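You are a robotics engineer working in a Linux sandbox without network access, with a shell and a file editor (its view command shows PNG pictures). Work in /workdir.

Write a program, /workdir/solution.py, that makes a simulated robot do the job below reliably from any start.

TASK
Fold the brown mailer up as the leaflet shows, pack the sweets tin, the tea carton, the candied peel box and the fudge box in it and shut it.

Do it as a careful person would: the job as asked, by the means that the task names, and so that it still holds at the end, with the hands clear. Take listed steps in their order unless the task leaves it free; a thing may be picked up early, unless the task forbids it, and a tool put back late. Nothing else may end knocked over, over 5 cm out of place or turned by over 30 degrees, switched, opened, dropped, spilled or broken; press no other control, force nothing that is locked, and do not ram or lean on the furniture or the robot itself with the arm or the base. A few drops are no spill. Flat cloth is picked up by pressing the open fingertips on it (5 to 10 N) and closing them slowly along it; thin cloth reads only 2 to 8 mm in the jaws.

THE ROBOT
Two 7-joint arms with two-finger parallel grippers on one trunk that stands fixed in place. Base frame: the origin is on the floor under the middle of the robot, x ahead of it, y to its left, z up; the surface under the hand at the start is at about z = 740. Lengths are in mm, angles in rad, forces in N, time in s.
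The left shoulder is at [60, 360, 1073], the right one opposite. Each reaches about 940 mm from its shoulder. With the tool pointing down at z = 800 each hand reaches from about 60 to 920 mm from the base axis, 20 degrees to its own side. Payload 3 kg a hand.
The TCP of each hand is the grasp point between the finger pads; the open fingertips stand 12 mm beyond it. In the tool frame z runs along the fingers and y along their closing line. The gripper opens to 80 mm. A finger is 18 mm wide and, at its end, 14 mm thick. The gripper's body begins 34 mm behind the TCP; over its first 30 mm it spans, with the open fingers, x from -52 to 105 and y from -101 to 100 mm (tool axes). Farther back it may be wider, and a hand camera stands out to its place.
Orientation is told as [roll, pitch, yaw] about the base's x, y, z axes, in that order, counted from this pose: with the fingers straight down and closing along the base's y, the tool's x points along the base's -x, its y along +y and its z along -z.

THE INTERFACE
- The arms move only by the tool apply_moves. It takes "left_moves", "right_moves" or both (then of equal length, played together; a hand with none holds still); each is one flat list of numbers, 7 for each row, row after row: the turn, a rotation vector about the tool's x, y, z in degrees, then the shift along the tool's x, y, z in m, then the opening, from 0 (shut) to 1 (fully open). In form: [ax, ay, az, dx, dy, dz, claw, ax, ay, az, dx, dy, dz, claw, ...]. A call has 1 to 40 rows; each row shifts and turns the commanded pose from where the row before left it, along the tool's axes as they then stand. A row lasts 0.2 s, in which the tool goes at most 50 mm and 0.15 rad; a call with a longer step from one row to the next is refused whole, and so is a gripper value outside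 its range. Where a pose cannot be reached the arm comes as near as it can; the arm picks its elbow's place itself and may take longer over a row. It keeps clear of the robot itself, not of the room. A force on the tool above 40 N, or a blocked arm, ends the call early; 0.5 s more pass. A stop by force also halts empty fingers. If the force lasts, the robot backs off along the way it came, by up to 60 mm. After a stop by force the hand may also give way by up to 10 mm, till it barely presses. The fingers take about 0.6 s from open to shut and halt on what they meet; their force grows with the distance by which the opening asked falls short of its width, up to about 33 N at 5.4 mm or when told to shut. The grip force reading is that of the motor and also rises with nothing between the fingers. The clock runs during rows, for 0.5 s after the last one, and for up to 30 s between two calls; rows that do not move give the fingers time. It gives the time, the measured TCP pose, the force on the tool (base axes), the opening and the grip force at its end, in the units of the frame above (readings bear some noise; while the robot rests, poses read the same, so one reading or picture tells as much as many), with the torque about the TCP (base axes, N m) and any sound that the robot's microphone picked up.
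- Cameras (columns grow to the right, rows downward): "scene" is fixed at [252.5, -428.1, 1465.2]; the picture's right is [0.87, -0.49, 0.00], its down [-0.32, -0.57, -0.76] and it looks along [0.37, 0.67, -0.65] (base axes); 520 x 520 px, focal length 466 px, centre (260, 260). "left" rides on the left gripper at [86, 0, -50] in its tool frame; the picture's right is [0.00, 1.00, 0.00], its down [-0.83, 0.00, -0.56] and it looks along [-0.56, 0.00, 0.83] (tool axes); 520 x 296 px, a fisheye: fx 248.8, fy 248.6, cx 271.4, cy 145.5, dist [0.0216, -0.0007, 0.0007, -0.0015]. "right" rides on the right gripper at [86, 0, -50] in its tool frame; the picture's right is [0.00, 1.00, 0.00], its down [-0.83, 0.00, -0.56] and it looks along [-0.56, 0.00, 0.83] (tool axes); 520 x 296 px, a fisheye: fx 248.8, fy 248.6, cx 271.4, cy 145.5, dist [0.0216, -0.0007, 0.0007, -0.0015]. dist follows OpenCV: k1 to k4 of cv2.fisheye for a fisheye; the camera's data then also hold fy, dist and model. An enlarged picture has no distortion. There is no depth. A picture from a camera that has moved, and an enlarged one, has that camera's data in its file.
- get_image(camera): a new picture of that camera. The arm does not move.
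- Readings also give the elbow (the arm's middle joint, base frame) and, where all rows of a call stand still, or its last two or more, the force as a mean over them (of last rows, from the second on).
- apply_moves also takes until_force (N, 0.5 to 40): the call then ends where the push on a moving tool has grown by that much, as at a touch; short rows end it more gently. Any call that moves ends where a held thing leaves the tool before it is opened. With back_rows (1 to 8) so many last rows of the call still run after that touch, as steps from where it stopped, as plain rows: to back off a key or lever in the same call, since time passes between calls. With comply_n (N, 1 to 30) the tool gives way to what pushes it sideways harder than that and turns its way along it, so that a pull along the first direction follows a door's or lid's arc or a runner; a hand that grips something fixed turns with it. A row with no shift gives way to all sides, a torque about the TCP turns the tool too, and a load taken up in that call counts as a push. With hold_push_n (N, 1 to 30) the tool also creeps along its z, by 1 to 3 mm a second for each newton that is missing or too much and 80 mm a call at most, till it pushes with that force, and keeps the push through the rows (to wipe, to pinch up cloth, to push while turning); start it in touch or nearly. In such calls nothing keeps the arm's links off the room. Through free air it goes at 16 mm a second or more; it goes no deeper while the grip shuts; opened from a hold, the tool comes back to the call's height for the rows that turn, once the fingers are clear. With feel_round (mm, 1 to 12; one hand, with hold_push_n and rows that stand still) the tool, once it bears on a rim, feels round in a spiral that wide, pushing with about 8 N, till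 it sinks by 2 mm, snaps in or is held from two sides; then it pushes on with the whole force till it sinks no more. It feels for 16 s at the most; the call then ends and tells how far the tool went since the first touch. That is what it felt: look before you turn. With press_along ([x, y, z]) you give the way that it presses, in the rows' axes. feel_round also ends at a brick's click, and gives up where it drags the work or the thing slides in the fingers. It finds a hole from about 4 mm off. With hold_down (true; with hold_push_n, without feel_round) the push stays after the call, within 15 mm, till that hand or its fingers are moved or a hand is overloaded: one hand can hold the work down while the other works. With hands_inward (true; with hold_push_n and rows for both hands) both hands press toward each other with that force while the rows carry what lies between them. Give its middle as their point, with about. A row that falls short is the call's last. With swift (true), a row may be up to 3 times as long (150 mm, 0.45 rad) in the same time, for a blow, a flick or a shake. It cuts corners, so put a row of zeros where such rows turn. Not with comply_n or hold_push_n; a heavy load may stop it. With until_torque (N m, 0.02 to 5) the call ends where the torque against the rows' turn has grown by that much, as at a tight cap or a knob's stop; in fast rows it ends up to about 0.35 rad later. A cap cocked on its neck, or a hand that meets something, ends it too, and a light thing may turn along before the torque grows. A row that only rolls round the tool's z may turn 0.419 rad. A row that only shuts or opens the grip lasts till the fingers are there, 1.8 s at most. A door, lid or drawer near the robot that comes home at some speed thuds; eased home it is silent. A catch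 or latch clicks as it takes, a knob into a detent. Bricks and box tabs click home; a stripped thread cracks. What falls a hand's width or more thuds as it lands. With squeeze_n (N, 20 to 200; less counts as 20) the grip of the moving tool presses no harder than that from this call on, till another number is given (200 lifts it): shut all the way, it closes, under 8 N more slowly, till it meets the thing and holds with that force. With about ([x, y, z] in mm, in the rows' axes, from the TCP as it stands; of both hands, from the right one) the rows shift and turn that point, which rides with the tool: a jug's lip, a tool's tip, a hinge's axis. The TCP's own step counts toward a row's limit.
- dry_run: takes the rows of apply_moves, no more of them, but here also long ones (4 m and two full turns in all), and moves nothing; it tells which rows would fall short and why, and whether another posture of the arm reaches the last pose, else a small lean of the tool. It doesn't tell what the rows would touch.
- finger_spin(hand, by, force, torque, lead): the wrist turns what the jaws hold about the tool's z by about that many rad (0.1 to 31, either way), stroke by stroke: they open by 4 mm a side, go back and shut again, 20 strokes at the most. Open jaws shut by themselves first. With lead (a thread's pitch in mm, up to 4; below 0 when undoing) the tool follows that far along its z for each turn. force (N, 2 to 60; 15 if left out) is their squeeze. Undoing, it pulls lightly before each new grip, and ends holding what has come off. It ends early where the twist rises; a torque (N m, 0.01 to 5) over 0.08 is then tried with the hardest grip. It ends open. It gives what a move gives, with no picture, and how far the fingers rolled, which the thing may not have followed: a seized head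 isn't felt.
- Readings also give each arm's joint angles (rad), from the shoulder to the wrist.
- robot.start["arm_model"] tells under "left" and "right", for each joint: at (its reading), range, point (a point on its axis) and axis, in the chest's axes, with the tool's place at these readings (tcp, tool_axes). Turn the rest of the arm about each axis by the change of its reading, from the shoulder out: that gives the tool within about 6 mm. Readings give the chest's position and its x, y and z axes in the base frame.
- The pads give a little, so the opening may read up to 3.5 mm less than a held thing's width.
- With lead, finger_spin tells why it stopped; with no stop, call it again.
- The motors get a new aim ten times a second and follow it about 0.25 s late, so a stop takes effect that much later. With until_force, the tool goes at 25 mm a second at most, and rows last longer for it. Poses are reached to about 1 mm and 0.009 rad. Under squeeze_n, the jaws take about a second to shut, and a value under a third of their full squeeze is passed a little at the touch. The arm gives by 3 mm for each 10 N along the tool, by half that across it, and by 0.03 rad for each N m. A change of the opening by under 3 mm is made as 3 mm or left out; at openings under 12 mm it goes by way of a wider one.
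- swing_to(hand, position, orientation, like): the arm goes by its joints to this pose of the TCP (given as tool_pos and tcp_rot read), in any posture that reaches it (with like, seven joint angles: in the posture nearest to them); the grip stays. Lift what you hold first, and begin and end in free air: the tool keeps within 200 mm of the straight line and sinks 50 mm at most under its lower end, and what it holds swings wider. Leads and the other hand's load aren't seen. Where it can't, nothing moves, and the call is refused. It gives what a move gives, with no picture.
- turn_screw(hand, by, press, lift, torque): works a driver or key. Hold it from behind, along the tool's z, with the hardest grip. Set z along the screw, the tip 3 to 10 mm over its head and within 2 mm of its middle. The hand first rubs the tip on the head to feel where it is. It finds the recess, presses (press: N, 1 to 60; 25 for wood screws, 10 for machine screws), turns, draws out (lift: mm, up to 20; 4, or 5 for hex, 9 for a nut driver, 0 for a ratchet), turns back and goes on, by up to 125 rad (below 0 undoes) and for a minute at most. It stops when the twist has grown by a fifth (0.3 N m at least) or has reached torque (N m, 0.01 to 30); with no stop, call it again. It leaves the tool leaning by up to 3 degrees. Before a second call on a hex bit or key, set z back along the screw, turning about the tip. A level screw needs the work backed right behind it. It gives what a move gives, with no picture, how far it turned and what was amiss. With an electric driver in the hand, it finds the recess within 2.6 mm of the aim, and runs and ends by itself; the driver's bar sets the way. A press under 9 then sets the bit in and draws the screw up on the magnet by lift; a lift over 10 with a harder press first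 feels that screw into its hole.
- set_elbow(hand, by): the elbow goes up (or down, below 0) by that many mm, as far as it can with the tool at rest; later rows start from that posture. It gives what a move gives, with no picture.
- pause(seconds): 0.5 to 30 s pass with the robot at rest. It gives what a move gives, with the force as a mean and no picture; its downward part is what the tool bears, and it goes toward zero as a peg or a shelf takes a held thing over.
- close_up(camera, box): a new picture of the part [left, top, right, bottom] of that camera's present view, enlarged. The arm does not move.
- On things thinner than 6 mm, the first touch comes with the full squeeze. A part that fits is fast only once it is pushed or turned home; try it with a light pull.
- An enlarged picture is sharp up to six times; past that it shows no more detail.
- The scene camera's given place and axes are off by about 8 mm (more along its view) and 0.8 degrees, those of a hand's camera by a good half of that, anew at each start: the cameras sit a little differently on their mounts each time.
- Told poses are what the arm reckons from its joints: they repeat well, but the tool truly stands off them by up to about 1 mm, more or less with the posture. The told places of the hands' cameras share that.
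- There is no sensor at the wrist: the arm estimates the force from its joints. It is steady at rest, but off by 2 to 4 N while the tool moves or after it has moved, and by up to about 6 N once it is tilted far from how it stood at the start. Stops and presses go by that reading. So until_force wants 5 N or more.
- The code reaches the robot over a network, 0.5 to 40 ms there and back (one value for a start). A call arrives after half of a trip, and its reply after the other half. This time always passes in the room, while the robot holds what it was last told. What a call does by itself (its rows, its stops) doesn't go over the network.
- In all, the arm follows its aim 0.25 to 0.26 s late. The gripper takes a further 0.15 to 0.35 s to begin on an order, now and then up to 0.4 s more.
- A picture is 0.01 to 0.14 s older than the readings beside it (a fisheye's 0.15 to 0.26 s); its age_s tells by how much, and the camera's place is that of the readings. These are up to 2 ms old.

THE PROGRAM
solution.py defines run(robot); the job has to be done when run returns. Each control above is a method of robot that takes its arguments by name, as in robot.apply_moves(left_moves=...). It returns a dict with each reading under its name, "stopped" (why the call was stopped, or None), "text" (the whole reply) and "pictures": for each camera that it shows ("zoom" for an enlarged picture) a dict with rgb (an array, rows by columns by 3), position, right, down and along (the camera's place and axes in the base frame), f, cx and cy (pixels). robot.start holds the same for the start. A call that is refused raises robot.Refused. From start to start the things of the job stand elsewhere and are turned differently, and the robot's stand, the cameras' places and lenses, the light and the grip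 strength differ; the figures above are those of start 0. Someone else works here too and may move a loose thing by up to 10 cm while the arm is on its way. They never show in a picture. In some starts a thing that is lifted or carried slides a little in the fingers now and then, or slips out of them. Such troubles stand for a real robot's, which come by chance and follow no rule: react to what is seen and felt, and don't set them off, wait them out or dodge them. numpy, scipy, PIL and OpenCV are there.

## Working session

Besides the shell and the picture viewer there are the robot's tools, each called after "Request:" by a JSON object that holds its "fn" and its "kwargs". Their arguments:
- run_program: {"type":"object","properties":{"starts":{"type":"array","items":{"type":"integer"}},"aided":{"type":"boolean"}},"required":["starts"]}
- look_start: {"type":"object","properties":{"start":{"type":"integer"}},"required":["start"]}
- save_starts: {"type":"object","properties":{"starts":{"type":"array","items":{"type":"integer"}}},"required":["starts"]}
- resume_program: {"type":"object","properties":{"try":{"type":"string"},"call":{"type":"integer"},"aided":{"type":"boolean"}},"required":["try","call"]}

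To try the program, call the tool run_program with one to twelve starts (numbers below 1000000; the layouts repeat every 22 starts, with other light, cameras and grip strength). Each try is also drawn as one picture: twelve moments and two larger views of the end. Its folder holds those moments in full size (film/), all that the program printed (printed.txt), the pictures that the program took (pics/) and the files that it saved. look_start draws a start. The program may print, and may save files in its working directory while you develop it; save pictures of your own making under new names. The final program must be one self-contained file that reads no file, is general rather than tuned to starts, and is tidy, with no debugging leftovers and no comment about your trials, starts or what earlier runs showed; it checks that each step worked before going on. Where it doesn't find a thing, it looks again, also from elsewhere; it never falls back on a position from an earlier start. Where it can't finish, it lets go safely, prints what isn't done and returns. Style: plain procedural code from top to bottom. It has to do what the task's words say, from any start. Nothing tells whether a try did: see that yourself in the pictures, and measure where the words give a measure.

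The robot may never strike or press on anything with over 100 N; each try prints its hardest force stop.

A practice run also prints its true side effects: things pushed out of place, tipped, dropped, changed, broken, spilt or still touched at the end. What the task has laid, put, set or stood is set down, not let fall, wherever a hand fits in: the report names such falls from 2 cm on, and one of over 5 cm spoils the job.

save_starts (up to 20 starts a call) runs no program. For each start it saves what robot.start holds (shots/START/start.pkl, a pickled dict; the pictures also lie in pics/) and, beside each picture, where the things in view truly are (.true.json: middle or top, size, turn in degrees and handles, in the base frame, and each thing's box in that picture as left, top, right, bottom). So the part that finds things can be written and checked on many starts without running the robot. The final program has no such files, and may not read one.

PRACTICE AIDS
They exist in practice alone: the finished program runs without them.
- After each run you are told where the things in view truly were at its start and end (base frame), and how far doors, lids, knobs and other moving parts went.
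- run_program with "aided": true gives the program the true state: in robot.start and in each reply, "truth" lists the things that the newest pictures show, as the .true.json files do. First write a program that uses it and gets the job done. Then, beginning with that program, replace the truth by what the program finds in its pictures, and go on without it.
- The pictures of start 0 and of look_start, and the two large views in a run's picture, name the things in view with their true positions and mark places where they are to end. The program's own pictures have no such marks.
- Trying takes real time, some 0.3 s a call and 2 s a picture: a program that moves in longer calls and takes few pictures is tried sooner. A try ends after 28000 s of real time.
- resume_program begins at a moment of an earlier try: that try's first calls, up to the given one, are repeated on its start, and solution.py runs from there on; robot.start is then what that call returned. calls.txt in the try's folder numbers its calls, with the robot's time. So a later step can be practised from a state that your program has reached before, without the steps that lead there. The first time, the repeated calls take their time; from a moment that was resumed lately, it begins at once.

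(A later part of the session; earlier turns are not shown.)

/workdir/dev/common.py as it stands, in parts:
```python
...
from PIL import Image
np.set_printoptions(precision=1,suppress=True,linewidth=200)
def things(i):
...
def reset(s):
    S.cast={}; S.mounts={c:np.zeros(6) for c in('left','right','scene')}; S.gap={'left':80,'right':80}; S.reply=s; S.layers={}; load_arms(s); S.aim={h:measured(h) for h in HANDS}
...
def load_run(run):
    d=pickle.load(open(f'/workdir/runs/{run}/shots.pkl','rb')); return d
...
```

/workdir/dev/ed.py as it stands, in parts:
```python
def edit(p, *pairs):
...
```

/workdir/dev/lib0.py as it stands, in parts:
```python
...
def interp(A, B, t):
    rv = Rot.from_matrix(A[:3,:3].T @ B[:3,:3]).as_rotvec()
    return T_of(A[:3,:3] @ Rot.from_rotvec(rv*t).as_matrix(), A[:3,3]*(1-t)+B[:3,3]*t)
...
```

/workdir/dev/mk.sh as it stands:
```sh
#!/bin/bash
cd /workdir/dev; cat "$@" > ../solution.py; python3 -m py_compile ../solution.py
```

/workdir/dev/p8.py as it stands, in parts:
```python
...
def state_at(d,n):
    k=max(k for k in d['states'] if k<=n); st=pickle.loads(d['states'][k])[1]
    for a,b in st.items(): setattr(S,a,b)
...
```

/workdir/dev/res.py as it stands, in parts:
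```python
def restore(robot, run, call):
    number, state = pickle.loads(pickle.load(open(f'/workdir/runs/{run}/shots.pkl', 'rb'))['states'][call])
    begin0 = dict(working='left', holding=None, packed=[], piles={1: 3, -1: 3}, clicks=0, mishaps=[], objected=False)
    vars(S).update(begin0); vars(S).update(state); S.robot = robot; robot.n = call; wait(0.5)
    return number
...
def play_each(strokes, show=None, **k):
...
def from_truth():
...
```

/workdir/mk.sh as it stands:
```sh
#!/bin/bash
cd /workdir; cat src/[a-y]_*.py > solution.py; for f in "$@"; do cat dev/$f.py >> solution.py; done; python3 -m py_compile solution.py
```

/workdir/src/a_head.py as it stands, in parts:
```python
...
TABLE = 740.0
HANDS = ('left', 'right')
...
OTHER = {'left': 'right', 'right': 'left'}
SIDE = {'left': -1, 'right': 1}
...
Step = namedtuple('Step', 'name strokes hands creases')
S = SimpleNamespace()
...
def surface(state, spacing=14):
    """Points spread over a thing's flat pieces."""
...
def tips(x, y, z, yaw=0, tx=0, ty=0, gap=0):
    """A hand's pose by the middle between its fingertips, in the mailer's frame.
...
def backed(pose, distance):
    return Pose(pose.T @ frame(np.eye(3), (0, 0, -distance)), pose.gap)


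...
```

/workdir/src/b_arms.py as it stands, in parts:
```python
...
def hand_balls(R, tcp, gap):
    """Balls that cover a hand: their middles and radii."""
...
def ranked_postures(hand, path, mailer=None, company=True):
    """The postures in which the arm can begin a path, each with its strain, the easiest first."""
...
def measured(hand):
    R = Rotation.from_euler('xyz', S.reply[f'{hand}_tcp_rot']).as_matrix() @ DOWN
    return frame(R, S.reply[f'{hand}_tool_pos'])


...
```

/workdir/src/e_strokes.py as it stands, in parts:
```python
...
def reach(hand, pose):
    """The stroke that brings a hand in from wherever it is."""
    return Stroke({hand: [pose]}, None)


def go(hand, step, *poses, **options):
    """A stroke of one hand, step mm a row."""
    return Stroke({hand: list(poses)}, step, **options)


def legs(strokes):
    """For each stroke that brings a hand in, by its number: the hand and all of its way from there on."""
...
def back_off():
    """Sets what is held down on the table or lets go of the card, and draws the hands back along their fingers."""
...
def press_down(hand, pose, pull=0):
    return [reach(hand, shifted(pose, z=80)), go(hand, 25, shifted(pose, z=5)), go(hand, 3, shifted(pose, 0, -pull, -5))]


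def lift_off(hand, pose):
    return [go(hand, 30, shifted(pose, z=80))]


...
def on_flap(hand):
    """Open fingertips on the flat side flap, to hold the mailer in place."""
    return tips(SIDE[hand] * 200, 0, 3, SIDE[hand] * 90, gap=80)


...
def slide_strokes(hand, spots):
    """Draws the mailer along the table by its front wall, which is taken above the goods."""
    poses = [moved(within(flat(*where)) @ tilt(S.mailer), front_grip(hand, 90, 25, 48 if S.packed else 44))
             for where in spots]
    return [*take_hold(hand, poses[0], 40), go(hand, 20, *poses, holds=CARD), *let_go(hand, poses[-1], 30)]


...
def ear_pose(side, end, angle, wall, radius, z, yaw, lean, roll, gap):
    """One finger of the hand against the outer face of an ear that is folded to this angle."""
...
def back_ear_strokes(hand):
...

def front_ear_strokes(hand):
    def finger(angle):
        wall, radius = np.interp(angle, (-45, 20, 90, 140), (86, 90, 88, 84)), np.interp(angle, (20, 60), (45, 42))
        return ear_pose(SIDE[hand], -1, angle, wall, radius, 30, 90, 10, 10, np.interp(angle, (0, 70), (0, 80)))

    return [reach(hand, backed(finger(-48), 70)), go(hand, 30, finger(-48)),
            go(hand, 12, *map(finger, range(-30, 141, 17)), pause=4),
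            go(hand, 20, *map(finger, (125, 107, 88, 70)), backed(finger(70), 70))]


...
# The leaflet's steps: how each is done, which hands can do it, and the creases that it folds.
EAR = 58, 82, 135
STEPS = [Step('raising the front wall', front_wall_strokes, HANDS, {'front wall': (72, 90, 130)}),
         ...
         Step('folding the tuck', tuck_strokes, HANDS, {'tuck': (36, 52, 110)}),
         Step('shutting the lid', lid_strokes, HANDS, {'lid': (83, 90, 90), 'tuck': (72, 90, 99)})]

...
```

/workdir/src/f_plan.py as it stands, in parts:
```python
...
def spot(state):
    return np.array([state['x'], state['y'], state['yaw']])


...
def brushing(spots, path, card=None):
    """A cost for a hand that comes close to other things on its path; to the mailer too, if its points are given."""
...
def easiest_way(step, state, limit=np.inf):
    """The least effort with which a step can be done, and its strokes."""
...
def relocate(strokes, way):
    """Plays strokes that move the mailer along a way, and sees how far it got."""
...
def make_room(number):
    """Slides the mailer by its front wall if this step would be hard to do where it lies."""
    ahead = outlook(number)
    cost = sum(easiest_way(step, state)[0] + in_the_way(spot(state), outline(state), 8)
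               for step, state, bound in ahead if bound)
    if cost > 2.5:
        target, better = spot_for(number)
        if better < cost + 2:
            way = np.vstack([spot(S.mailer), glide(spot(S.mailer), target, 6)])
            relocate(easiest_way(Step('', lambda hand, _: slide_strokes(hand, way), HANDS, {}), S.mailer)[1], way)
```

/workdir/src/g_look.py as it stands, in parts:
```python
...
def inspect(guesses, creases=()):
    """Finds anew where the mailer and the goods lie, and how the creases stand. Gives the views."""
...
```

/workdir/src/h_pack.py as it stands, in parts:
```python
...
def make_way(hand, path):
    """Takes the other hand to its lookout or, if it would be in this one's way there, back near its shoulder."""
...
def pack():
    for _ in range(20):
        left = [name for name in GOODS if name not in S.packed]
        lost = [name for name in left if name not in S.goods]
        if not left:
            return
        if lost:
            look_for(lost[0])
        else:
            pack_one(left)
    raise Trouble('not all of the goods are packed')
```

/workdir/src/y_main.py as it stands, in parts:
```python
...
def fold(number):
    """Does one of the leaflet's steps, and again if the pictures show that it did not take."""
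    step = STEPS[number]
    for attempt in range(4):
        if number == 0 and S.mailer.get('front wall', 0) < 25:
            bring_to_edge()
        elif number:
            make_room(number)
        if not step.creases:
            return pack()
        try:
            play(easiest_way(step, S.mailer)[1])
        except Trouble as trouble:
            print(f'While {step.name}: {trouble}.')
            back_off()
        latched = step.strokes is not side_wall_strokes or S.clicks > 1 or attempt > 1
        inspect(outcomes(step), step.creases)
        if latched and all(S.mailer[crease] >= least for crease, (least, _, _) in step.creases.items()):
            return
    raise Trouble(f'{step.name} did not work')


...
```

Request:
{"fn": "resume_program", "kwargs": {"try": "092_start16", "call": 157, "aided": true}}

```text
start 16: the program ran to its end; ended at 350 s after 107 calls; force stops 0; side effects: none; picture: runs/095_start16/film.png
truly, at the start (base frame, mm): brown mailer middle [589.0, -349.0, 741.0], turned -165.0 degrees; sweets tin middle [840.0, -138.0, 750.0], turned -135.0 degrees; brown mailer inside top [590.0, -353.0, 743.0], turned -165.0 degrees; tea carton middle [869.0, -42.0, 750.0], turned 133.0 degrees; candied peel box middle [749.0, -11.0, 749.0], turned -108.0 degrees; fudge box middle [843.0, -251.0, 750.0], turned 144.0 degrees; brown mailer right outer wall middle [468.0, -381.0, 741.0], turned to -0.0 degrees (shut 90.0, open 0.0); brown mailer back wall middle [612.0, -437.0, 741.0], turned to -0.0 degrees (shut 90.0, open 0.0); brown mailer right back ear middle [499.0, -465.0, 741.0], turned to 0.0 degrees (shut 90.0, open 0.0); brown mailer right wall top middle [434.0, -390.0, 741.0], turned to 0.0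 degrees (shut 90.0, open 0.0); brown mailer front wall middle [566.0, -262.0, 741.0], turned to 0.0 degrees (shut 90.0, open 0.0); brown mailer right front ear middle [454.0, -293.0, 741.0], turned to -0.0 degrees (shut 90.0, open 0.0); brown mailer right inner wall middle [401.0, -399.0, 741.0], turned to 0.0 degrees (shut 90.0, open 0.0); brown mailer lid middle [634.0, -523.0, 741.0], turned to -0.0 degrees (shut 90.0, open 0.0); brown mailer right lid wing middle [533.0, -550.0, 741.0], turned to 0.0 degrees (shut 90.0, open 0.0); brown mailer left outer wall middle [710.0, -318.0, 741.0], turned to -0.0 degrees (shut 90.0, open 0.0)
truly, at the end (base frame, mm): brown mailer middle [548.0, -272.0, 742.0], turned -116.0 degrees; sweets tin middle [840.0, -138.0, 750.0], turned -135.0 degrees; brown mailer inside top [552.0, -274.0, 743.0], turned -116.0 degrees; tea carton middle [869.0, -42.0, 750.0], turned 133.0 degrees; candied peel box middle [749.0, -11.0, 749.0], turned -108.0 degrees; fudge box middle [853.0, -238.0, 750.0], turned 120.0 degrees; brown mailer left lid wing middle [678.0, -218.0, 858.0], turned to 0.5 degrees (shut 90.0, open 0.0); brown mailer right lid wing middle [587.0, -407.0, 858.0], turned to 1.0 degrees (shut 90.0, open 0.0); holder side middle [308.0, -499.0, 766.0], turned -135.0 degrees; brown mailer left front ear middle [550.0, -166.0, 778.0], turned to 75.8 degrees (shut 90.0, open 0.0); holder side middle [341.0, -532.0, 766.0], turned -135.0 degrees; brown mailer right front ear middle [469.0, -337.0, 778.0], turned to 84.8 degrees (shut 90.0, open 0.0); holder side middle [276.0, -467.0, 766.0], turned -135.0 degrees; brown mailer left inner wall middle [632.0, -97.0, 741.0], turned to 0.1 degrees (shut 90.0, open 0.0);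 brown mailer left wall top middle [617.0, -128.0, 742.0], turned to -0.2 degrees (shut 90.0, open 0.0); brown mailer right inner wall middle [464.0, -447.0, 742.0], turned to 0.2 degrees (shut 90.0, open 0.0)
truly, parts that move: brown mailer right outer wall turns from 90 (shut) to 0 (open) degrees: -0 at the start, -0 to 0.4 on the way, 0 at the end; brown mailer back wall turns from 90 (shut) to 0 (open) degrees: -0 at the start, -0 to 137.8 on the way, 76 at the end; brown mailer right back ear turns from 90 (shut) to 0 (open) degrees: 0 at the start, -4.8 to 0.2 on the way, -0.9 at the end; brown mailer right wall top turns from 90 (shut) to 0 (open) degrees: 0 at the start, -0.2 to 0 on the way, -0.2 at the end; brown mailer front wall turns from 90 (shut) to 0 (open) degrees: 0 at the start, 0 to 147.8 on the way, 72.3 at the end; brown mailer right front ear turns from 90 (shut) to 0 (open) degrees: -0 at the start, -30.8 to 159.1 on the way, 84.8 at the end; brown mailer right inner wall turns from 90 (shut) to 0 (open) degrees: 0 at the start, 0 to 0.3 on the way, 0.2 at the end; brown mailer lid turns from 90 (shut) to 0 (open) degrees: -0 at the start, -0.4 to 10 on the way, 1.2 at the end
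 l[-131 -71 25] F[-2 -1 0] o43.6 | r[200 1 3] F[-1 -2 15] o80.0 | lfe=29 fw=94 M(-0.6,3.1,-1.0) 
[10 187] l[-124 -70 24] F[-3 -1 0] o62.7 | r[200 1 3] F[-1 1 14] o80.0 | lfe=49 fw=91 M(-0.6,3.1,-1.0) 
[11 190] l[-114 -70 22] F[ 0 -3 -1] o79.5 | r[200 1 3] F[-1 1 14] o80.0 | lfe=68 fw=91 M(-0.6,3.1,-1.0) 
[12 193] l[-100 -65 23] F[0 1 0] o79.6 | r[200 1 3] F[-1 0 14] o80.0 | lfe=88 fw=86 M(-0.6,3.1,-1.0) 
[13 196] l[-89 -64 22] F[-2 0 2] o79.6 | r[200 1 3] F[-1 0 14] o80.0 | lfe=107 fw=86 M(-0.6,3.1,-1.0) 
[14 199] l[-77 -66 22] F[-1 0 1] o79.6 | r[200 1 3] F[-1 0 14] o80.0 | lfe=126 fw=85 M(-0.6,3.1,-1.0) 
[15 202] l[-64 -72 23] F[0 0 2] o79.6 | r[200 1 3] F[-1 0 14] o80.0 | lfe=144 fw=82 M(-0.6,3.1,-1.0) 
[16 204] l[-126 -84 90] F[1 1 2] o79.6 | r[200 1 3] F[-1 1 14] o80.0 | lfe=76 fw=79 M(-0.6,3.1,-1.0) 
[17 206] l[-126 -83 90] F[0 0 2] o79.6 | r[200 1 83] F[-1 0 -1] o80.0 | lfe=76 fw=79 M(-0.6,3.1,-1.0) 
[213] q0.77 71    | off -0.2,0.4,0.5
[4 220] l[-200 1 3] F[ 0 -3 8] o79.6 | r[ 110 -109 29] F[-1 -1 -1] o0.0 | rfe=-14 fw=79 M(0.2,-0.4,-0.5) 
[5 223] l[-200 1 3] F[ 0 -3 8] o79.6 | r[ 123 -100 29] F[-2 -1 0] o0.0 | rfe=-14 fw=79 M(0.2,-0.4,-0.5) 
[6 226] l[-200 1 3] F[ 0 -3 9] o79.6 | r[131 -87 29] F[-1 -1 0] o0.0 | rfe=-7 fw=81 M(0.2,-0.4,-0.5) 
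[7 229] l[-200 1 3] F[ 0 -2 8] o79.6 | r[135 -74 29] F[-1 -1 -1] o3.9 | rfe=4 fw=89 M(0.6,1.0,-0.5) 
[8 232] l[-200 1 3] F[-1 -2 8] o79.6 | r[135 -72 26] F[ 0 -1 -2] o23.8 | rfe=18 fw=89 M(0.1,1.8,-0.5) 
[9 235] l[-200 1 3] F[-1 -2 8] o79.6 | r[131 -71 25] F[ 0 -1 -2] o43.8 | rfe=21 fw=90 M(-1.1,8.0,1.5) 
[10 238] l[-200 1 3] F[-1 -1 8] o79.6 | r[124 -70 23] F[ 1 0 -2] o62.7 | rfe=28 fw=91 M(-1.9,13.4,2.5) 
[11 241] l[-200 1 3] F[ 0 -1 8] o79.5 | r[113 -70 23] F[ 2 0 -1] o79.6 | rfe=42 fw=91 M(-4.3,17.7,4.5) 
[12 244] l[-200 1 3] F[ 0 -1 8] o79.6 | r[100 -64 22] F[ 1 -1 -2] o79.6 | rfe=77 fw=89 M(-4.3,17.7,4.5) 
[13 247] l[-200 1 3] F[-1 -1 8] o79.6 | r[ 90 -63 22] F[ 3 0 -1] o79.6 | rfe=114 low=2 fw=88 M(-5.2,17.2,4.5) tilt 3 
[14 250] l[-200 1 3] F[-1 -1 8] o79.6 | r[ 77 -65 22] F[ 1 1 -2] o79.8 | rfe=139 fw=77 M(-5.2,17.2,3.5) tilt 1 
[15 253] l[-200 1 3] F[-1 -1 8] o79.6 | r[ 65 -72 22] F[ 0 1 -1] o79.8 | rfe=159 fw=74 M(-4.7,16.4,3.5) 
[16 255] l[-200 1 3] F[-1 -1 7] o79.6 | r[127 -83 90] F[-1 0 -2] o79.6 | rfe=85 fw=72 M(-4.7,16.4,3.5) 
[17 257] l[-200 -1 83] F[ 1 1 -1] o79.6 | r[126 -83 89] F[-1 0 -2] o79.6 | rfe=85 fw=72 M(-4.7,16.4,3.5) 
[264] q0.73 90    | off -0.8,0.6,0.9
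real 212 cpu 5 clock 349.6
```

```bash
cd /workdir && head -12 runs/095_start16/printed.txt; python3 - <<'E'
import sys; sys.path.insert(0,'dev'); from ed import edit
edit('src/e_strokes.py',
(("def front_ear_strokes(hand):","    return [reach(hand, backed(finger(-48)"),
'''def front_ear_strokes(hand):
    """The finger rises as it pushes, so that the ear's lower edge does not dig into the side flap."""
    def finger(angle):
        wall, radius, z, gap = (np.interp(angle, (-45, -13, 20, 55, 104, 140), values) for values in (
            (86, 86, 86, 86, 86, 84), (45, 45, 44, 42, 42, 42), (20, 20, 29, 39, 36, 30), (30, 30, 30, 30, 80, 80)))
        return ear_pose(SIDE[hand], -1, angle, wall, radius, z, 90, 10, 10, gap)

'''))
E
cat > dev/s_ear.py <<'E'

def main(robot):
    restore(robot, '092_start16', 157)
    from_truth()
    for hand in HANDS:
        other = OTHER[hand]
        strokes = press_down(other, on_flap(other)); fe = front_ear_strokes(hand); P = fe[2].paths[hand]
        fine = [go(hand, 12, *P[:5], pause=0.5), go(hand, 12, *P[5:], pause=4)]
        try: play_each(strokes + back_ear_strokes(hand) + fe[:2] + fine + fe[3:] + lift_off(other, on_flap(other)), show=(7, 10, 11, 13), cams=(hand,), only=(hand + ' front', hand + ' back', 'front wall', 'outer'))
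        except Trouble as t: print(t); back_off()
        from_truth()
        inspect([S.mailer], {f'{hand} front ear': EAR})
E
./mk.sh tail0 res s_ear
```

```text
[4 169] l[-110 -111 29] F[2 0 2] o0.0 | r[200 0 3] F[ 0 -4 14] o80.0 | lfe=-14 fw=85 M(0.0,0.0,0.0) 
[5 172] l[-123 -101 29] F[-1 0 2] o0.0 | r[200 0 3] F[ 0 -3 14] o80.0 | lfe=-14 fw=85 M(0.0,0.0,0.0) 
[6 175] l[-132 -87 29] F[0 0 2] o0.0 | r[200 0 3] F[ 0 -3 14] o80.0 | lfe=-14 fw=85 M(0.0,0.0,0.0) 
[7 178] l[-136 -75 29] F[ 1 -1 0] o3.9 | r[200 0 3] F[ 0 -3 14] o80.0 | fw=89 M(-0.5,0.9,0.0) 
[8 181] l[-135 -72 27] F[ 1 -2 0] o23.8 | r[200 1 3] F[ 0 -3 15] o80.0 | lfe=17 fw=90 M(-0.1,2.2,-1.0) 
[9 184] l[-131 -71 25] F[-2 -1 0] o43.6 | r[200 1 3] F[-1 -2 15] o80.0 | lfe=29 fw=94 M(-0.6,3.1,-1.0) 
[10 187] l[-124 -70 24] F[-3 -1 0] o62.7 | r[200 1 3] F[-1 1 14] o80.0 | lfe=49 fw=91 M(-0.6,3.1,-1.0) 
[11 190] l[-114 -70 22] F[ 0 -3 -1] o79.5 | r[200 1 3] F[-1 1 14] o80.0 | lfe=68 fw=91 M(-0.6,3.1,-1.0) 
[12 193] l[-100 -65 23] F[0 1 0] o79.6 | r[200 1 3] F[-1 0 14] o80.0 | lfe=88 fw=86 M(-0.6,3.1,-1.0) 
[13 196] l[-89 -64 22] F[-2 0 2] o79.6 | r[200 1 3] F[-1 0 14] o80.0 | lfe=107 fw=86 M(-0.6,3.1,-1.0) 
[14 199] l[-77 -66 22] F[-1 0 1] o79.6 | r[200 1 3] F[-1 0 14] o80.0 | lfe=126 fw=85 M(-0.6,3.1,-1.0) 
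[15 202] l[-64 -72 23] F[0 0 2] o79.6 | r[200 1 3] F[-1 0 14] o80.0 | lfe=144 fw=82 M(-0.6,3.1,-1.0) 
```

Request:
{"fn": "resume_program", "kwargs": {"try": "092_start16", "call": 157, "aided": true}}

```text
start 16: the program ran to its end; ended at 366 s after 72 calls; force stops 0; side effects: none; picture: runs/096_start16/film.png
truly, at the start (base frame, mm): brown mailer middle [589.0, -349.0, 741.0], turned -165.0 degrees; sweets tin middle [840.0, -138.0, 750.0], turned -135.0 degrees; brown mailer inside top [590.0, -353.0, 743.0], turned -165.0 degrees; tea carton middle [869.0, -42.0, 750.0], turned 133.0 degrees; candied peel box middle [749.0, -11.0, 749.0], turned -108.0 degrees; fudge box middle [843.0, -251.0, 750.0], turned 144.0 degrees; brown mailer right outer wall middle [468.0, -381.0, 741.0], turned to -0.0 degrees (shut 90.0, open 0.0); brown mailer back wall middle [612.0, -437.0, 741.0], turned to -0.0 degrees (shut 90.0, open 0.0); brown mailer right back ear middle [499.0, -465.0, 741.0], turned to 0.0 degrees (shut 90.0, open 0.0); brown mailer right wall top middle [434.0, -390.0, 741.0], turned to 0.0 degrees (shut 90.0, open 0.0); brown mailer front wall middle [566.0, -262.0, 741.0], turned to 0.0 degrees (shut 90.0, open 0.0); brown mailer right front ear middle [454.0, -293.0, 741.0], turned to -0.0 degrees (shut 90.0, open 0.0); brown mailer right inner wall middle [401.0, -399.0, 741.0], turned to 0.0 degrees (shut 90.0, open 0.0); brown mailer lid middle [634.0, -523.0, 741.0], turned to -0.0 degrees (shut 90.0, open 0.0); brown mailer right lid wing middle [533.0, -550.0, 741.0], turned to 0.0 degrees (shut 90.0, open 0.0); brown mailer left outer wall middle [710.0, -318.0, 741.0], turned to -0.0 degrees (shut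 90.0, open 0.0)
truly, at the end (base frame, mm): brown mailer middle [545.0, -271.0, 741.0], turned -116.0 degrees; sweets tin middle [840.0, -138.0, 750.0], turned -135.0 degrees; brown mailer inside top [548.0, -272.0, 743.0], turned -116.0 degrees; tea carton middle [869.0, -42.0, 750.0], turned 133.0 degrees; candied peel box middle [749.0, -11.0, 749.0], turned -108.0 degrees; fudge box middle [853.0, -238.0, 750.0], turned 120.0 degrees; brown mailer left lid wing middle [684.0, -221.0, 854.0], turned to 0.5 degrees (shut 90.0, open 0.0); brown mailer right lid wing middle [592.0, -411.0, 854.0], turned to 1.0 degrees (shut 90.0, open 0.0); holder side middle [341.0, -532.0, 766.0], turned -135.0 degrees; brown mailer left front ear middle [547.0, -168.0, 778.0], turned to 81.5 degrees (shut 90.0, open 0.0); brown mailer right front ear middle [467.0, -333.0, 778.0], turned to 90.8 degrees (shut 90.0, open 0.0); holder side middle [308.0, -499.0, 766.0], turned -135.0 degrees; brown mailer right inner wall middle [460.0, -445.0, 742.0], turned to 0.3 degrees (shut 90.0, open 0.0); brown mailer left inner wall middle [630.0, -96.0, 742.0], turned to 0.2 degrees (shut 90.0, open 0.0); brown mailer left back ear middle [629.0, -204.0, 779.0], turned to 74.4 degrees (shut 90.0, open 0.0); brown mailer right back ear middle [545.0, -378.0, 779.0], turned to 76.0 degrees (shut 90.0, open 0.0)
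truly, parts that move: brown mailer right outer wall turns from 90 (shut) to 0 (open) degrees: -0 at the start, -0 to 1.5 on the way, 0 at the end; brown mailer back wall turns from 90 (shut) to 0 (open) degrees: -0 at the start, -0 to 70.9 on the way, 68.2 at the end; brown mailer right back ear turns from 90 (shut) to 0 (open) degrees: 0 at the start, -1 to 133 on the way, 76 at the end; brown mailer right wall top turns from 90 (shut) to 0 (open) degrees: 0 at the start, -0.3 to 0.3 on the way, -0.3 at the end; brown mailer front wall turns from 90 (shut) to 0 (open) degrees: 0 at the start, 0 to 93.4 on the way, 73.1 at the end; brown mailer right front ear turns from 90 (shut) to 0 (open) degrees: -0 at the start, -13.5 to 157.3 on the way, 90.8 at the end; brown mailer right inner wall turns from 90 (shut) to 0 (open) degrees: 0 at the start, 0 to 0.3 on the way, 0.3 at the end; brown mailer lid turns from 90 (shut) to 0 (open) degrees: -0 at the start, -0 to 1.3 on the way, 0.2 at the end
[7 173] l[-105 -14 103] F[ 2 -1 -2] o79.5 | r[200 0 3] F[ 0 -3 16] o80.0 | lfe=-14 lbe=75 M(0.0,0.0,0.0) 
[10 179] l[-131 -67 30] F[-2 -2 -2] o30.0 | r[200 1 3] F[-1 -1 15] o80.0 | lfe=27 lbe=75 fw=93 M(-0.1,2.2,-1.0) tilt 2 
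[11 182] l[-65 -72 23] F[-1 -2 2] o80.0 | r[200 1 3] F[-1 -1 15] o80.0 | lfe=142 fw=82 lbe=75 M(-0.1,2.2,-1.0) 
[13 185] l[-126 -68 101] F[ 1 -1 -2] o45.0 | r[200 1 83] F[ 0 0 -1] o80.0 | lfe=82 lbe=75 M(-0.1,2.2,-1.0) 
[196] q0.73 81    | off -0.8,-0.0,0.8
[7 207] l[-200 1 3] F[-1 0 10] o80.0 | r[105 -14 103] F[-2 0 -1] o80.0 | rbe=76 rfe=-13 M(0.4,-1.4,-0.8) 
[10 213] l[-200 2 3] F[1 0 9] o80.0 | r[131 -67 31] F[-1 -2 -2] o30.0 | rfe=16 low=2 rbe=76 M(-0.9,7.1,1.2) tilt 2 
[11 216] l[-200 2 3] F[1 0 9] o80.0 | r[ 64 -72 22] F[0 0 0] o80.0 | rfe=157 fw=76 rbe=76 M(-4.3,13.2,3.2) 
[13 219] l[-200 0 83] F[ 1 -1 0] o80.0 | r[126 -68 101] F[-2 1 -1] o45.0 | rfe=91 fw=73 M(-3.9,14.6,3.2) 
[229] q0.70 93    | off -0.7,0.3,0.7 rbe!76
real 235 cpu 5 clock 365.9
```

```bash
cd /workdir && python3 - <<'E'
import sys; sys.path.insert(0,'dev'); from ed import edit
edit('src/e_strokes.py',
(("def front_ear_strokes(hand):","    return [reach(hand, backed(finger(-48)"),
'''def front_ear_strokes(hand):
    """The finger first pushes low down. Else the wall would tip and the ear's edge dig into the side flap."""
    def finger(angle):
        wall, radius, z, roll, gap = (np.interp(angle, (-45, 21, 38, 55, 89, 140), values) for values in (
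            (88, 90, 90, 89, 88, 84), (45, 45, 44, 42, 42, 42), (15, 15, 18, 25, 30, 30), (21, 21, 21, 18, 10, 10),
            (0, 0, 0, 20, 80, 80)))
        return ear_pose(SIDE[hand], -1, angle, wall, radius, z, 90, 10, roll, gap)

'''))
E
./mk.sh tail0 res s_ear; cat > dev/q3.py <<'E'
import sys; sys.argv=sys.argv[:1]
exec(open('/workdir/dev/common.py').read())
st=dict(name='mailer',x=0,y=0,yaw=0,**{'front wall':88,'back wall':78,'right back ear':76})
P=front_ear_strokes('right')[2].paths['right']
for a,p in zip(range(-30,141,17),P):
    card=cKDTree(surface({**st,'right front ear':max(a,-14)},4)-(0,0,TABLE)); m,r=hand_balls(p.T[:3,:3],p.T[:3,3],p.gap)
    g=card.query(m)[0]-r; print(a,p.T[:3,3].round(),'card',g[4:].min().round(),4+g[4:].argmin(),'table',(m[:,2]-r)[4:].min().round(),4+(m[:,2]-r)[4:].argmin())
E
python3 dev/q3.py
```

```text
-30 [ 125. -103.   24.] card 17.0 6 table 25.0 12
-13 [133. -90.  24.] card 16.0 6 table 25.0 12
4 [137. -75.  24.] card 17.0 6 table 25.0 12
21 [137. -64.  24.] card 18.0 6 table 25.0 12
38 [133. -52.  27.] card 17.0 16 table 28.0 12
55 [125. -52.  31.] card 19.0 16 table 37.0 12
72 [115. -57.  31.] card 19.0 16 table 44.0 12
89 [102. -67.  34.] card 14.0 8 table 52.0 12
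106 [ 91. -65.  34.] card 9.0 8 table 52.0 12
123 [ 79. -68.  34.] card 7.0 8 table 52.0 12
140 [ 67. -74.  34.] card 10.0 8 table 52.0 12
```

Request:
{"fn": "resume_program", "kwargs": {"try": "092_start16", "call": 157, "aided": true}}

```text
start 16: the program ran to its end; ended at 347 s after 63 calls; force stops 0; side effects: none; picture: runs/097_start16/film.png
truly, at the start (base frame, mm): brown mailer middle [589.0, -349.0, 741.0], turned -165.0 degrees; sweets tin middle [840.0, -138.0, 750.0], turned -135.0 degrees; brown mailer inside top [590.0, -353.0, 743.0], turned -165.0 degrees; tea carton middle [869.0, -42.0, 750.0], turned 133.0 degrees; candied peel box middle [749.0, -11.0, 749.0], turned -108.0 degrees; fudge box middle [843.0, -251.0, 750.0], turned 144.0 degrees; brown mailer right outer wall middle [468.0, -381.0, 741.0], turned to -0.0 degrees (shut 90.0, open 0.0); brown mailer back wall middle [612.0, -437.0, 741.0], turned to -0.0 degrees (shut 90.0, open 0.0); brown mailer right back ear middle [499.0, -465.0, 741.0], turned to 0.0 degrees (shut 90.0, open 0.0); brown mailer right wall top middle [434.0, -390.0, 741.0], turned to 0.0 degrees (shut 90.0, open 0.0); brown mailer front wall middle [566.0, -262.0, 741.0], turned to 0.0 degrees (shut 90.0, open 0.0); brown mailer right front ear middle [454.0, -293.0, 741.0], turned to -0.0 degrees (shut 90.0, open 0.0); brown mailer right inner wall middle [401.0, -399.0, 741.0], turned to 0.0 degrees (shut 90.0, open 0.0); brown mailer lid middle [634.0, -523.0, 741.0], turned to -0.0 degrees (shut 90.0, open 0.0); brown mailer right lid wing middle [533.0, -550.0, 741.0], turned to 0.0 degrees (shut 90.0, open 0.0); brown mailer left outer wall middle [710.0, -318.0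, 741.0], turned to -0.0 degrees (shut 90.0, open 0.0)
truly, at the end (base frame, mm): brown mailer middle [529.0, -267.0, 741.0], turned -120.0 degrees; sweets tin middle [840.0, -138.0, 750.0], turned -135.0 degrees; brown mailer inside top [533.0, -269.0, 743.0], turned -120.0 degrees; tea carton middle [869.0, -42.0, 750.0], turned 133.0 degrees; candied peel box middle [749.0, -11.0, 749.0], turned -108.0 degrees; fudge box middle [853.0, -238.0, 750.0], turned 120.0 degrees; brown mailer right lid wing middle [562.0, -408.0, 856.0], turned to 1.0 degrees (shut 90.0, open 0.0); brown mailer left lid wing middle [668.0, -225.0, 856.0], turned to 0.6 degrees (shut 90.0, open 0.0); holder side middle [308.0, -499.0, 766.0], turned -135.0 degrees; holder side middle [341.0, -532.0, 766.0], turned -135.0 degrees; brown mailer right front ear middle [410.0, -332.0, 770.0], turned to -13.4 degrees (shut 90.0, open 0.0); holder side middle [276.0, -467.0, 766.0], turned -135.0 degrees; brown mailer left front ear middle [542.0, -166.0, 776.0], turned to 81.4 degrees (shut 90.0, open 0.0); brown mailer right inner wall middle [432.0, -435.0, 742.0], turned to 0.2 degrees (shut 90.0, open 0.0); brown mailer left inner wall middle [626.0, -99.0, 742.0], turned to 0.1 degrees (shut 90.0, open 0.0); brown mailer right back ear middle [520.0, -373.0, 778.0], turned to 75.8 degrees (shut 90.0, open 0.0)
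truly, parts that move: brown mailer right outer wall turns from 90 (shut) to 0 (open) degrees: -0 at the start, -0 to 0.5 on the way, 0 at the end; brown mailer back wall turns from 90 (shut) to 0 (open) degrees: -0 at the start, -0 to 71 on the way, 70.4 at the end; brown mailer right back ear turns from 90 (shut) to 0 (open) degrees: 0 at the start, -1 to 133 on the way, 75.8 at the end; brown mailer right wall top turns from 90 (shut) to 0 (open) degrees: 0 at the start, -0.3 to 0 on the way, -0.2 at the end; brown mailer front wall turns from 90 (shut) to 0 (open) degrees: 0 at the start, 0 to 85.1 on the way, 78.7 at the end; brown mailer right front ear turns from 90 (shut) to 0 (open) degrees: -0 at the start, -13.5 to -0 on the way, -13.4 at the end; brown mailer right inner wall turns from 90 (shut) to 0 (open) degrees: 0 at the start, 0 to 0.3 on the way, 0.2 at the end; brown mailer lid turns from 90 (shut) to 0 (open) degrees: -0 at the start, -0 to 1.3 on the way, 0.5 at the end
[7 173] l[-105 -14 103] F[ 3 0 -1] o79.5 | r[200 1 3] F[ 1 -1 14] o80.0 | lfe=-14 lbe=75 M(-0.9,-0.5,0.0) 
[10 179] l[-131 -48 15] F[ 0 -1 -1] o0.0 | r[200 1 3] F[-1 -1 14] o80.0 | lfe=34 lbe=75 M(-0.6,3.1,-1.0) 
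[11 182] l[-65 -72 22] F[0 0 1] o80.0 | r[200 1 3] F[-1 -1 14] o80.0 | lfe=142 fw=79 lbe=75 M(-0.1,2.2,-1.0) 
[13 185] l[-125 -71 87] F[ 1 -1 0] o46.0 | r[200 0 83] F[-3 0 0] o80.0 | lfe=81 lbe=75 M(-1.0,1.7,-1.0) 
[196] q0.75 81    | off -0.2,0.4,0.8
[7 207] l[-200 1 3] F[-1 -2 11] o80.0 | r[106 -13 103] F[-1 0 0] o80.0 | rbe=76 rfe=-13 M(0.2,-0.5,-0.8) 
[8 trouble 208] l[-200 1 3] F[-1 -2 11] o80.0 | r[106 -13 103] F[-1 0 0] o80.0 | rbe=76 rfe=-13 M(0.2,-0.5,-0.8) 
the right hand has no clear way to its next place
[220] q0.72 -14    | off -0.4,0.8,0.6
real 181 cpu 5 clock 347.2
```

```bash
cd /workdir && cat > dev/q4.py <<'E'
import sys; a=sys.argv[1:]; sys.argv=sys.argv[:1]
exec(open('/workdir/dev/p8.py').read().split('if args:')[0])
for run,k in (('092_start16',157),('092_start0',118),('092_start8',121),('091_start3',121)):
    d=load_run(run); reset(d['start']); k=[n for n in d['states'] if pickle.loads(d['states'][n])[0]==4][0]; state_at(d,k); S.reply=d['start']; S.gap={h:80 for h in HANDS}
    for hand in HANDS:
        (h,p),=legs(front_ear_strokes(hand)).values(); q=ranked_postures(h,p,None,False)
        print(run,spot(S.mailer).round(),hand,'brush',np.round(brushing(spot(S.mailer),p),1),'ease',q and (round(q[0][0],1),q[0][1].round(2)))
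E
sed -i 's/precision=1/precision=2/' dev/common.py; python3 dev/q4.py
```

```text
092_start16 [ 541. -285. -124.] left brush 0.0 ease (np.float64(0.0), array([ 0.54,  0.58,  0.24,  2.13, -0.22,  0.05, -1.2 ]))
092_start16 [ 541. -285. -124.] right brush 4.1 ease []
092_start0 [ 527.  117. -113.] left brush 0.0 ease (np.float64(0.0), array([ 1.2 ,  0.21, -0.88,  2.68,  1.73,  0.35, -3.25]))
092_start0 [ 527.  117. -113.] right brush 0.0 ease (np.float64(0.0), array([ 0.86,  0.32,  0.08,  2.39, -1.13,  0.38,  0.84]))
092_start8 [528.  74. -98.] left brush 0.0 ease (np.float64(3.2), array([-0.01,  0.19,  0.33,  2.97, -0.11, -0.4 , -1.27]))
092_start8 [528.  74. -98.] right brush 1.0 ease (np.float64(0.0), array([ 0.07,  0.3 ,  0.61,  2.52, -1.65,  0.31,  0.83]))
091_start3 [ 482.  243. -110.] left brush 0.0 ease (np.float64(0.9), array([ 1.54,  0.8 , -1.51,  2.86,  1.79,  1.04, -3.37]))
091_start3 [ 482.  243. -110.] right brush 0.0 ease (np.float64(0.0), array([ 0.51,  0.62,  0.69,  2.08, -1.25,  0.76,  0.91]))
```

```bash
cd /workdir && python3 - <<'E'
import sys; sys.path.insert(0,'dev'); from ed import edit
edit('src/e_strokes.py',
(("        wall, radius, z, roll, gap = (np.interp(angle, (-45, 21","        return ear_pose(SIDE[hand], -1"),
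'''        wall, radius, z, roll, gap = (np.interp(angle, (-45, 4, 38, 55, 89, 140), values) for values in (
            (88, 90, 90, 89, 88, 84), (45, 45, 44, 42, 42, 42), (18, 15, 17, 25, 30, 30), (10, 21, 21, 18, 10, 10),
            (0, 0, 0, 20, 80, 80)))
'''))
E
cat > dev/s_ear.py <<'E'

def main(robot):
    restore(robot, '092_start16', 157)
    from_truth()
    for hand in HANDS[::-1]:
        other = OTHER[hand]
        strokes = press_down(other, on_flap(other)); fe = front_ear_strokes(hand); P = fe[2].paths[hand]
        fine = [go(hand, 12, *P[:4], pause=0.5), go(hand, 12, *P[4:6], pause=0.5), go(hand, 12, *P[6:], pause=4)]
        try: play_each(strokes + fe[:2] + fine + fe[3:] + lift_off(other, on_flap(other)), show=(5, 6, 7, 9), cams=(hand,), only=(hand + ' front', hand + ' back', 'front wall', 'outer'))
        except Trouble as t: print(t); back_off()
        from_truth()
        inspect([S.mailer], {f'{hand} front ear': EAR})
E
./mk.sh tail0 res s_ear; python3 dev/q4.py
```

```text
092_start16 [ 541. -285. -124.] left brush 0.0 ease (np.float64(0.0), array([ 0.45,  0.61,  0.35,  1.97, -0.13,  0.39, -1.32]))
092_start16 [ 541. -285. -124.] right brush 4.1 ease (np.float64(11.4), array([-1.66, -0.11,  1.49,  3.  , -1.13, -0.21,  0.03]))
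092_start0 [ 527.  117. -113.] left brush 0.0 ease (np.float64(0.0), array([ 1.11,  0.18, -0.82,  2.67,  1.07,  0.37, -2.66]))
092_start0 [ 527.  117. -113.] right brush 0.0 ease (np.float64(0.0), array([ 0.58,  0.32,  0.28,  2.43, -0.82,  0.27,  0.46]))
092_start8 [528.  74. -98.] left brush 0.0 ease (np.float64(0.2), array([ 1.56,  0.19, -1.  ,  2.73,  1.3 ,  0.25, -2.37]))
092_start8 [528.  74. -98.] right brush 0.9 ease (np.float64(0.0), array([-0.18,  0.36,  0.8 ,  2.54, -1.19,  0.25,  0.27]))
091_start3 [ 482.  243. -110.] left brush 0.0 ease (np.float64(0.5), array([-1.6 , -0.79,  1.63,  2.77,  1.51,  1.  , -3.14]))
091_start3 [ 482.  243. -110.] right brush 0.0 ease (np.float64(0.0), array([ 0.46,  0.57,  0.64,  2.12, -1.  ,  0.55,  0.65]))
```

Request:
{"fn": "resume_program", "kwargs": {"try": "092_start16", "call": 157, "aided": true}}

```text
start 16: the program ran to its end; ended at 332 s after 62 calls; force stops 0; side effects: nh side0 tipped; nh side1 tipped; nh side2 tipped; nh side0 was pushed out of place; nh side2 was pushed out of place; nh side1 was pushed out of place; picture: runs/098_start16/film.png
truly, at the start (base frame, mm): brown mailer middle [589.0, -349.0, 741.0], turned -165.0 degrees; sweets tin middle [840.0, -138.0, 750.0], turned -135.0 degrees; brown mailer inside top [590.0, -353.0, 743.0], turned -165.0 degrees; tea carton middle [869.0, -42.0, 750.0], turned 133.0 degrees; candied peel box middle [749.0, -11.0, 749.0], turned -108.0 degrees; fudge box middle [843.0, -251.0, 750.0], turned 144.0 degrees; brown mailer right outer wall middle [468.0, -381.0, 741.0], turned to -0.0 degrees (shut 90.0, open 0.0); brown mailer back wall middle [612.0, -437.0, 741.0], turned to -0.0 degrees (shut 90.0, open 0.0); brown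 mailer right back ear middle [499.0, -465.0, 741.0], turned to 0.0 degrees (shut 90.0, open 0.0); brown mailer right wall top middle [434.0, -390.0, 741.0], turned to 0.0 degrees (shut 90.0, open 0.0); brown mailer front wall middle [566.0, -262.0, 741.0], turned to 0.0 degrees (shut 90.0, open 0.0); brown mailer right front ear middle [454.0, -293.0, 741.0], turned to -0.0 degrees (shut 90.0, open 0.0); brown mailer right inner wall middle [401.0, -399.0, 741.0], turned to 0.0 degrees (shut 90.0, open 0.0); brown mailer lid middle [634.0, -523.0, 741.0], turned to -0.0 degrees (shut 90.0, open 0.0); brown mailer right lid wing middle [533.0, -550.0, 741.0], turned to 0.0 degrees (shut 90.0, open 0.0); brown mailer left outer wall middle [710.0, -318.0, 741.0], turned to -0.0 degrees (shut 90.0, open 0.0)
truly, at the end (base frame, mm): brown mailer middle [547.0, -272.0, 742.0], turned -116.0 degrees; sweets tin middle [840.0, -138.0, 750.0], turned -135.0 degrees; brown mailer inside top [551.0, -273.0, 743.0], turned -116.0 degrees; tea carton middle [869.0, -42.0, 750.0], turned 133.0 degrees; candied peel box middle [749.0, -11.0, 749.0], turned -108.0 degrees; fudge box middle [853.0, -238.0, 750.0], turned 120.0 degrees; brown mailer left lid wing middle [677.0, -217.0, 858.0], turned to 0.6 degrees (shut 90.0, open 0.0); brown mailer right lid wing middle [585.0, -407.0, 858.0], turned to 1.0 degrees (shut 90.0, open 0.0); brown mailer left front ear middle [553.0, -170.0, 776.0], turned to 80.8 degrees (shut 90.0, open 0.0); brown mailer right front ear middle [473.0, -335.0, 776.0], turned to 92.0 degrees (shut 90.0, open 0.0); brown mailer right inner wall middle [463.0, -447.0, 741.0], turned to 0.2 degrees (shut 90.0, open 0.0); brown mailer left inner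 wall middle [632.0, -97.0, 742.0], turned to 0.1 degrees (shut 90.0, open 0.0); brown mailer left wall top middle [617.0, -128.0, 742.0], turned to -0.1 degrees (shut 90.0, open 0.0); brown mailer right wall top middle [478.0, -416.0, 742.0], turned to -0.2 degrees (shut 90.0, open 0.0); brown mailer tuck flap middle [652.0, -322.0, 939.0], turned to 0.8 degrees (shut 90.0, open 0.0); brown mailer left back ear middle [659.0, -197.0, 770.0], turned to -0.9 degrees (shut 90.0, open 0.0)
truly, parts that move: brown mailer right outer wall turns from 90 (shut) to 0 (open) degrees: -0 at the start, -0 to 1.5 on the way, 0 at the end; brown mailer back wall turns from 90 (shut) to 0 (open) degrees: -0 at the start, -0 to 76.5 on the way, 73.3 at the end; brown mailer right back ear turns from 90 (shut) to 0 (open) degrees: 0 at the start, -1 to 0 on the way, -1 at the end; brown mailer right wall top turns from 90 (shut) to 0 (open) degrees: 0 at the start, -0.2 to 0.1 on the way, -0.2 at the end; brown mailer front wall turns from 90 (shut) to 0 (open) degrees: 0 at the start, 0 to 86.1 on the way, 78.5 at the end; brown mailer right front ear turns from 90 (shut) to 0 (open) degrees: -0 at the start, -13.5 to 159.4 on the way, 92 at the end; brown mailer right inner wall turns from 90 (shut) to 0 (open) degrees: 0 at the start, 0 to 0.2 on the way, 0.2 at the end; brown mailer lid turns from 90 (shut) to 0 (open) degrees: -0 at the start, -0 to 1.3 on the way, 0.8 at the end
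[5 171] l[-200 1 3] F[ 1 -3 11] o79.6 | r[135 -60 13] F[-1 -1 -3] o0.0 | rfe=16 M(-0.1,2.2,0.0) 
[6 174] l[-200 1 3] F[ 0 -3 10] o79.5 | r[123 -48 20] F[ 3 -1 -2] o19.9 | rfe=40 low=2 fw=86 M(-1.7,9.3,2.0) tilt 2 
[7 177] l[-200 1 3] F[ 1 -3 9] o79.5 | r[ 65 -72 23] F[1 2 0] o80.0 | rfe=159 fw=73 M(-4.7,16.8,4.0) 
[9 180] l[-200 0 82] F[-1 0 -2] o79.5 | r[126 -72 87] F[-2 2 0] o46.0 | rfe=92 fw=72 M(-4.7,16.8,4.0) 
[191] q0.70 96    | off -0.5,1.0,0.2
[5 200] l[-135 -60 14] F[-1 -3 -1] o0.0 | r[200 1 3] F[-1 -2 12] o80.0 | lfe=18 M(0.1,-0.1,-0.2) 
[6 203] l[-123 -49 20] F[-1 -3 1] o19.9 | r[200 1 3] F[-1 0 11] o80.0 | lfe=50 M(0.2,2.2,-1.2) tilt 2 
[7 206] l[-65 -72 23] F[-2 0 1] o79.6 | r[200 1 3] F[-1 0 11] o80.0 | lfe=141 fw=79 M(0.2,2.2,-1.2) 
[9 209] l[-126 -71 87] F[-1 2 0] o46.6 | r[200 0 83] F[-2 1 -3] o80.0 | lfe=81 M(0.6,1.2,-1.2) 
[219] q0.75 80    | off -0.9,1.0,0.7
real 152 cpu 5 clock 331.8
```

```bash
cd /workdir && python3 - <<'E'
import sys; sys.path.insert(0,'dev'); from ed import edit
edit('src/e_strokes.py',
("(18, 15, 17, 25, 30, 30), (10, 21, 21, 18, 10, 10)","(22, 19, 20, 25, 30, 30), (10, 19, 19, 17, 10, 10)"),
("    return tips(SIDE[hand] * 200, 0, 3, SIDE[hand] * 90, gap=80)","    return tips(SIDE[hand] * 200, 0, 0.5, SIDE[hand] * 90, gap=80)"),
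("EAR = 58, 82, 135","EAR = 71, 80, 135"),
("{'lid': (83, 90, 90), 'tuck': (72, 90, 99)}","{'lid': (84, 90, 90), 'tuck': (75, 90, 99)}"),
)
edit('src/f_plan.py',
("""            relocate(easiest_way(Step('', lambda hand, _: slide_strokes(hand, way), HANDS, {}), S.mailer)[1], way)
""","""            strokes = easiest_way(Step('', lambda hand, _: slide_strokes(hand, way), HANDS, {}), S.mailer)[1]
            make_way(*legs(strokes)[0])
            relocate(strokes, way)
"""))
edit('src/y_main.py',
("        elif number:\n","        elif number and S.mailer.get('lid', 0) < 15:\n"),
("all(S.mailer[crease] >= least for crease","all(S.mailer[crease] >= least - 2 * attempt for crease"))
edit('src/h_pack.py',
("""        if not left:
            return
""","""        if not left:
            return inspect([S.mailer])
"""))
E
cat > dev/s_ear.py <<'E'

def main(robot):
    restore(robot, '092_start16', 157)
    S.aim = {h: measured(h) for h in HANDS}
    for k in range(3, 7): fold(k)
E
./mk.sh tail0 res s_ear
```

```text
(no output)
```

Request:
{"fn": "resume_program", "kwargs": {"try": "092_start16", "call": 157, "aided": true}}

```text
start 16: the program ran to its end; ended at 532 s after 162 calls; force stops 0; side effects: none; picture: runs/099_start16/film.png
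truly, at the start (base frame, mm): brown mailer middle [589.0, -349.0, 741.0], turned -165.0 degrees; sweets tin middle [840.0, -138.0, 750.0], turned -135.0 degrees; brown mailer inside top [590.0, -353.0, 743.0], turned -165.0 degrees; tea carton middle [869.0, -42.0, 750.0], turned 133.0 degrees; candied peel box middle [749.0, -11.0, 749.0], turned -108.0 degrees; fudge box middle [843.0, -251.0, 750.0], turned 144.0 degrees; brown mailer right outer wall middle [468.0, -381.0, 741.0], turned to -0.0 degrees (shut 90.0, open 0.0); brown mailer back wall middle [612.0, -437.0, 741.0], turned to -0.0 degrees (shut 90.0, open 0.0); brown mailer right back ear middle [499.0, -465.0, 741.0], turned to 0.0 degrees (shut 90.0, open 0.0); brown mailer right wall top middle [434.0, -390.0, 741.0], turned to 0.0 degrees (shut 90.0, open 0.0); brown mailer front wall middle [566.0, -262.0, 741.0], turned to 0.0 degrees (shut 90.0, open 0.0); brown mailer right front ear middle [454.0, -293.0, 741.0], turned to -0.0 degrees (shut 90.0, open 0.0); brown mailer right inner wall middle [401.0, -399.0, 741.0], turned to 0.0 degrees (shut 90.0, open 0.0); brown mailer lid middle [634.0, -523.0, 741.0], turned to -0.0 degrees (shut 90.0, open 0.0); brown mailer right lid wing middle [533.0, -550.0, 741.0], turned to 0.0 degrees (shut 90.0, open 0.0); brown mailer left outer wall middle [710.0, -318.0, 741.0], turned to -0.0 degrees (shut 90.0, open 0.0)
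truly, at the end (base frame, mm): brown mailer middle [556.0, -270.0, 741.0], turned -52.0 degrees; sweets tin middle [840.0, -138.0, 750.0], turned -135.0 degrees; brown mailer inside top [559.0, -268.0, 743.0], turned -52.0 degrees; tea carton middle [869.0, -42.0, 750.0], turned 133.0 degrees; candied peel box middle [749.0, -11.0, 749.0], turned -108.0 degrees; fudge box middle [853.0, -238.0, 750.0], turned 120.0 degrees; brown mailer left lid wing middle [539.0, -150.0, 863.0], turned to 0.5 degrees (shut 90.0, open 0.0); brown mailer tuck flap middle [602.0, -234.0, 947.0], turned to 0.4 degrees (shut 90.0, open 0.0); brown mailer left wall top middle [501.0, -198.0, 805.0], turned to 79.2 degrees (shut 90.0, open 0.0); brown mailer lid middle [603.0, -234.0, 862.0], turned to 1.4 degrees (shut 90.0, open 0.0); brown mailer left outer wall middle [499.0, -196.0, 773.0], turned to 89.6 degrees (shut 90.0, open 0.0); brown mailer left inner wall middle [503.0, -201.0, 775.0], turned to 100.0 degrees (shut 90.0, open 0.0); brown mailer right wall top middle [611.0, -341.0, 805.0], turned to 76.4 degrees (shut 90.0, open 0.0); brown mailer right lid wing middle [667.0, -318.0, 863.0], turned to 0.9 degrees (shut 90.0, open 0.0); brown mailer right outer wall middle [613.0, -344.0, 773.0], turned to 89.7 degrees (shut 90.0, open 0.0); brown mailer right inner wall middle [609.0, -339.0, 775.0], turned to 102.8 degrees (shut 90.0, open 0.0)
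truly, parts that move: brown mailer right outer wall turns from 90 (shut) to 0 (open) degrees: -0 at the start, -0 to 90.4 on the way, 89.7 at the end; brown mailer back wall turns from 90 (shut) to 0 (open) degrees: -0 at the start, -0 to 89.4 on the way, 89.2 at the end; brown mailer right back ear turns from 90 (shut) to 0 (open) degrees: 0 at the start, -1 to 133.2 on the way, 89.5 at the end; brown mailer right wall top turns from 90 (shut) to 0 (open) degrees: 0 at the start, -0.4 to 98.2 on the way, 76.4 at the end; brown mailer front wall turns from 90 (shut) to 0 (open) degrees: 0 at the start, 0 to 92.3 on the way, 89.3 at the end; brown mailer right front ear turns from 90 (shut) to 0 (open) degrees: -0 at the start, -13.5 to 144.9 on the way, 89.5 at the end; brown mailer right inner wall turns from 90 (shut) to 0 (open) degrees: 0 at the start, 0 to 112.4 on the way, 102.8 at the end; brown mailer lid turns from 90 (shut) to 0 (open) degrees: -0 at the start, -0.3 to 5.8 on the way, 1.4 at the end
--3@158 [186] q0.75 73 79    | off -0.6,0.1,0.7
--4@186 [203] q0.65 [ 612. -308.  -79.]   | off 1.0,1.1,0.4
[230] q0.70 79 89    | off 0.7,1.2,0.3
--5@230 [247] q0.68 [ 559. -267.  -53.]   | off 1.3,2.2,-0.3
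[283] q0.59 90  c2  | off -0.5,2.9,0.3
--6@283 [319] q0.54 90  c2  | off 0.5,1.6,0.1
real 602 cpu 29 clock 531.6
```

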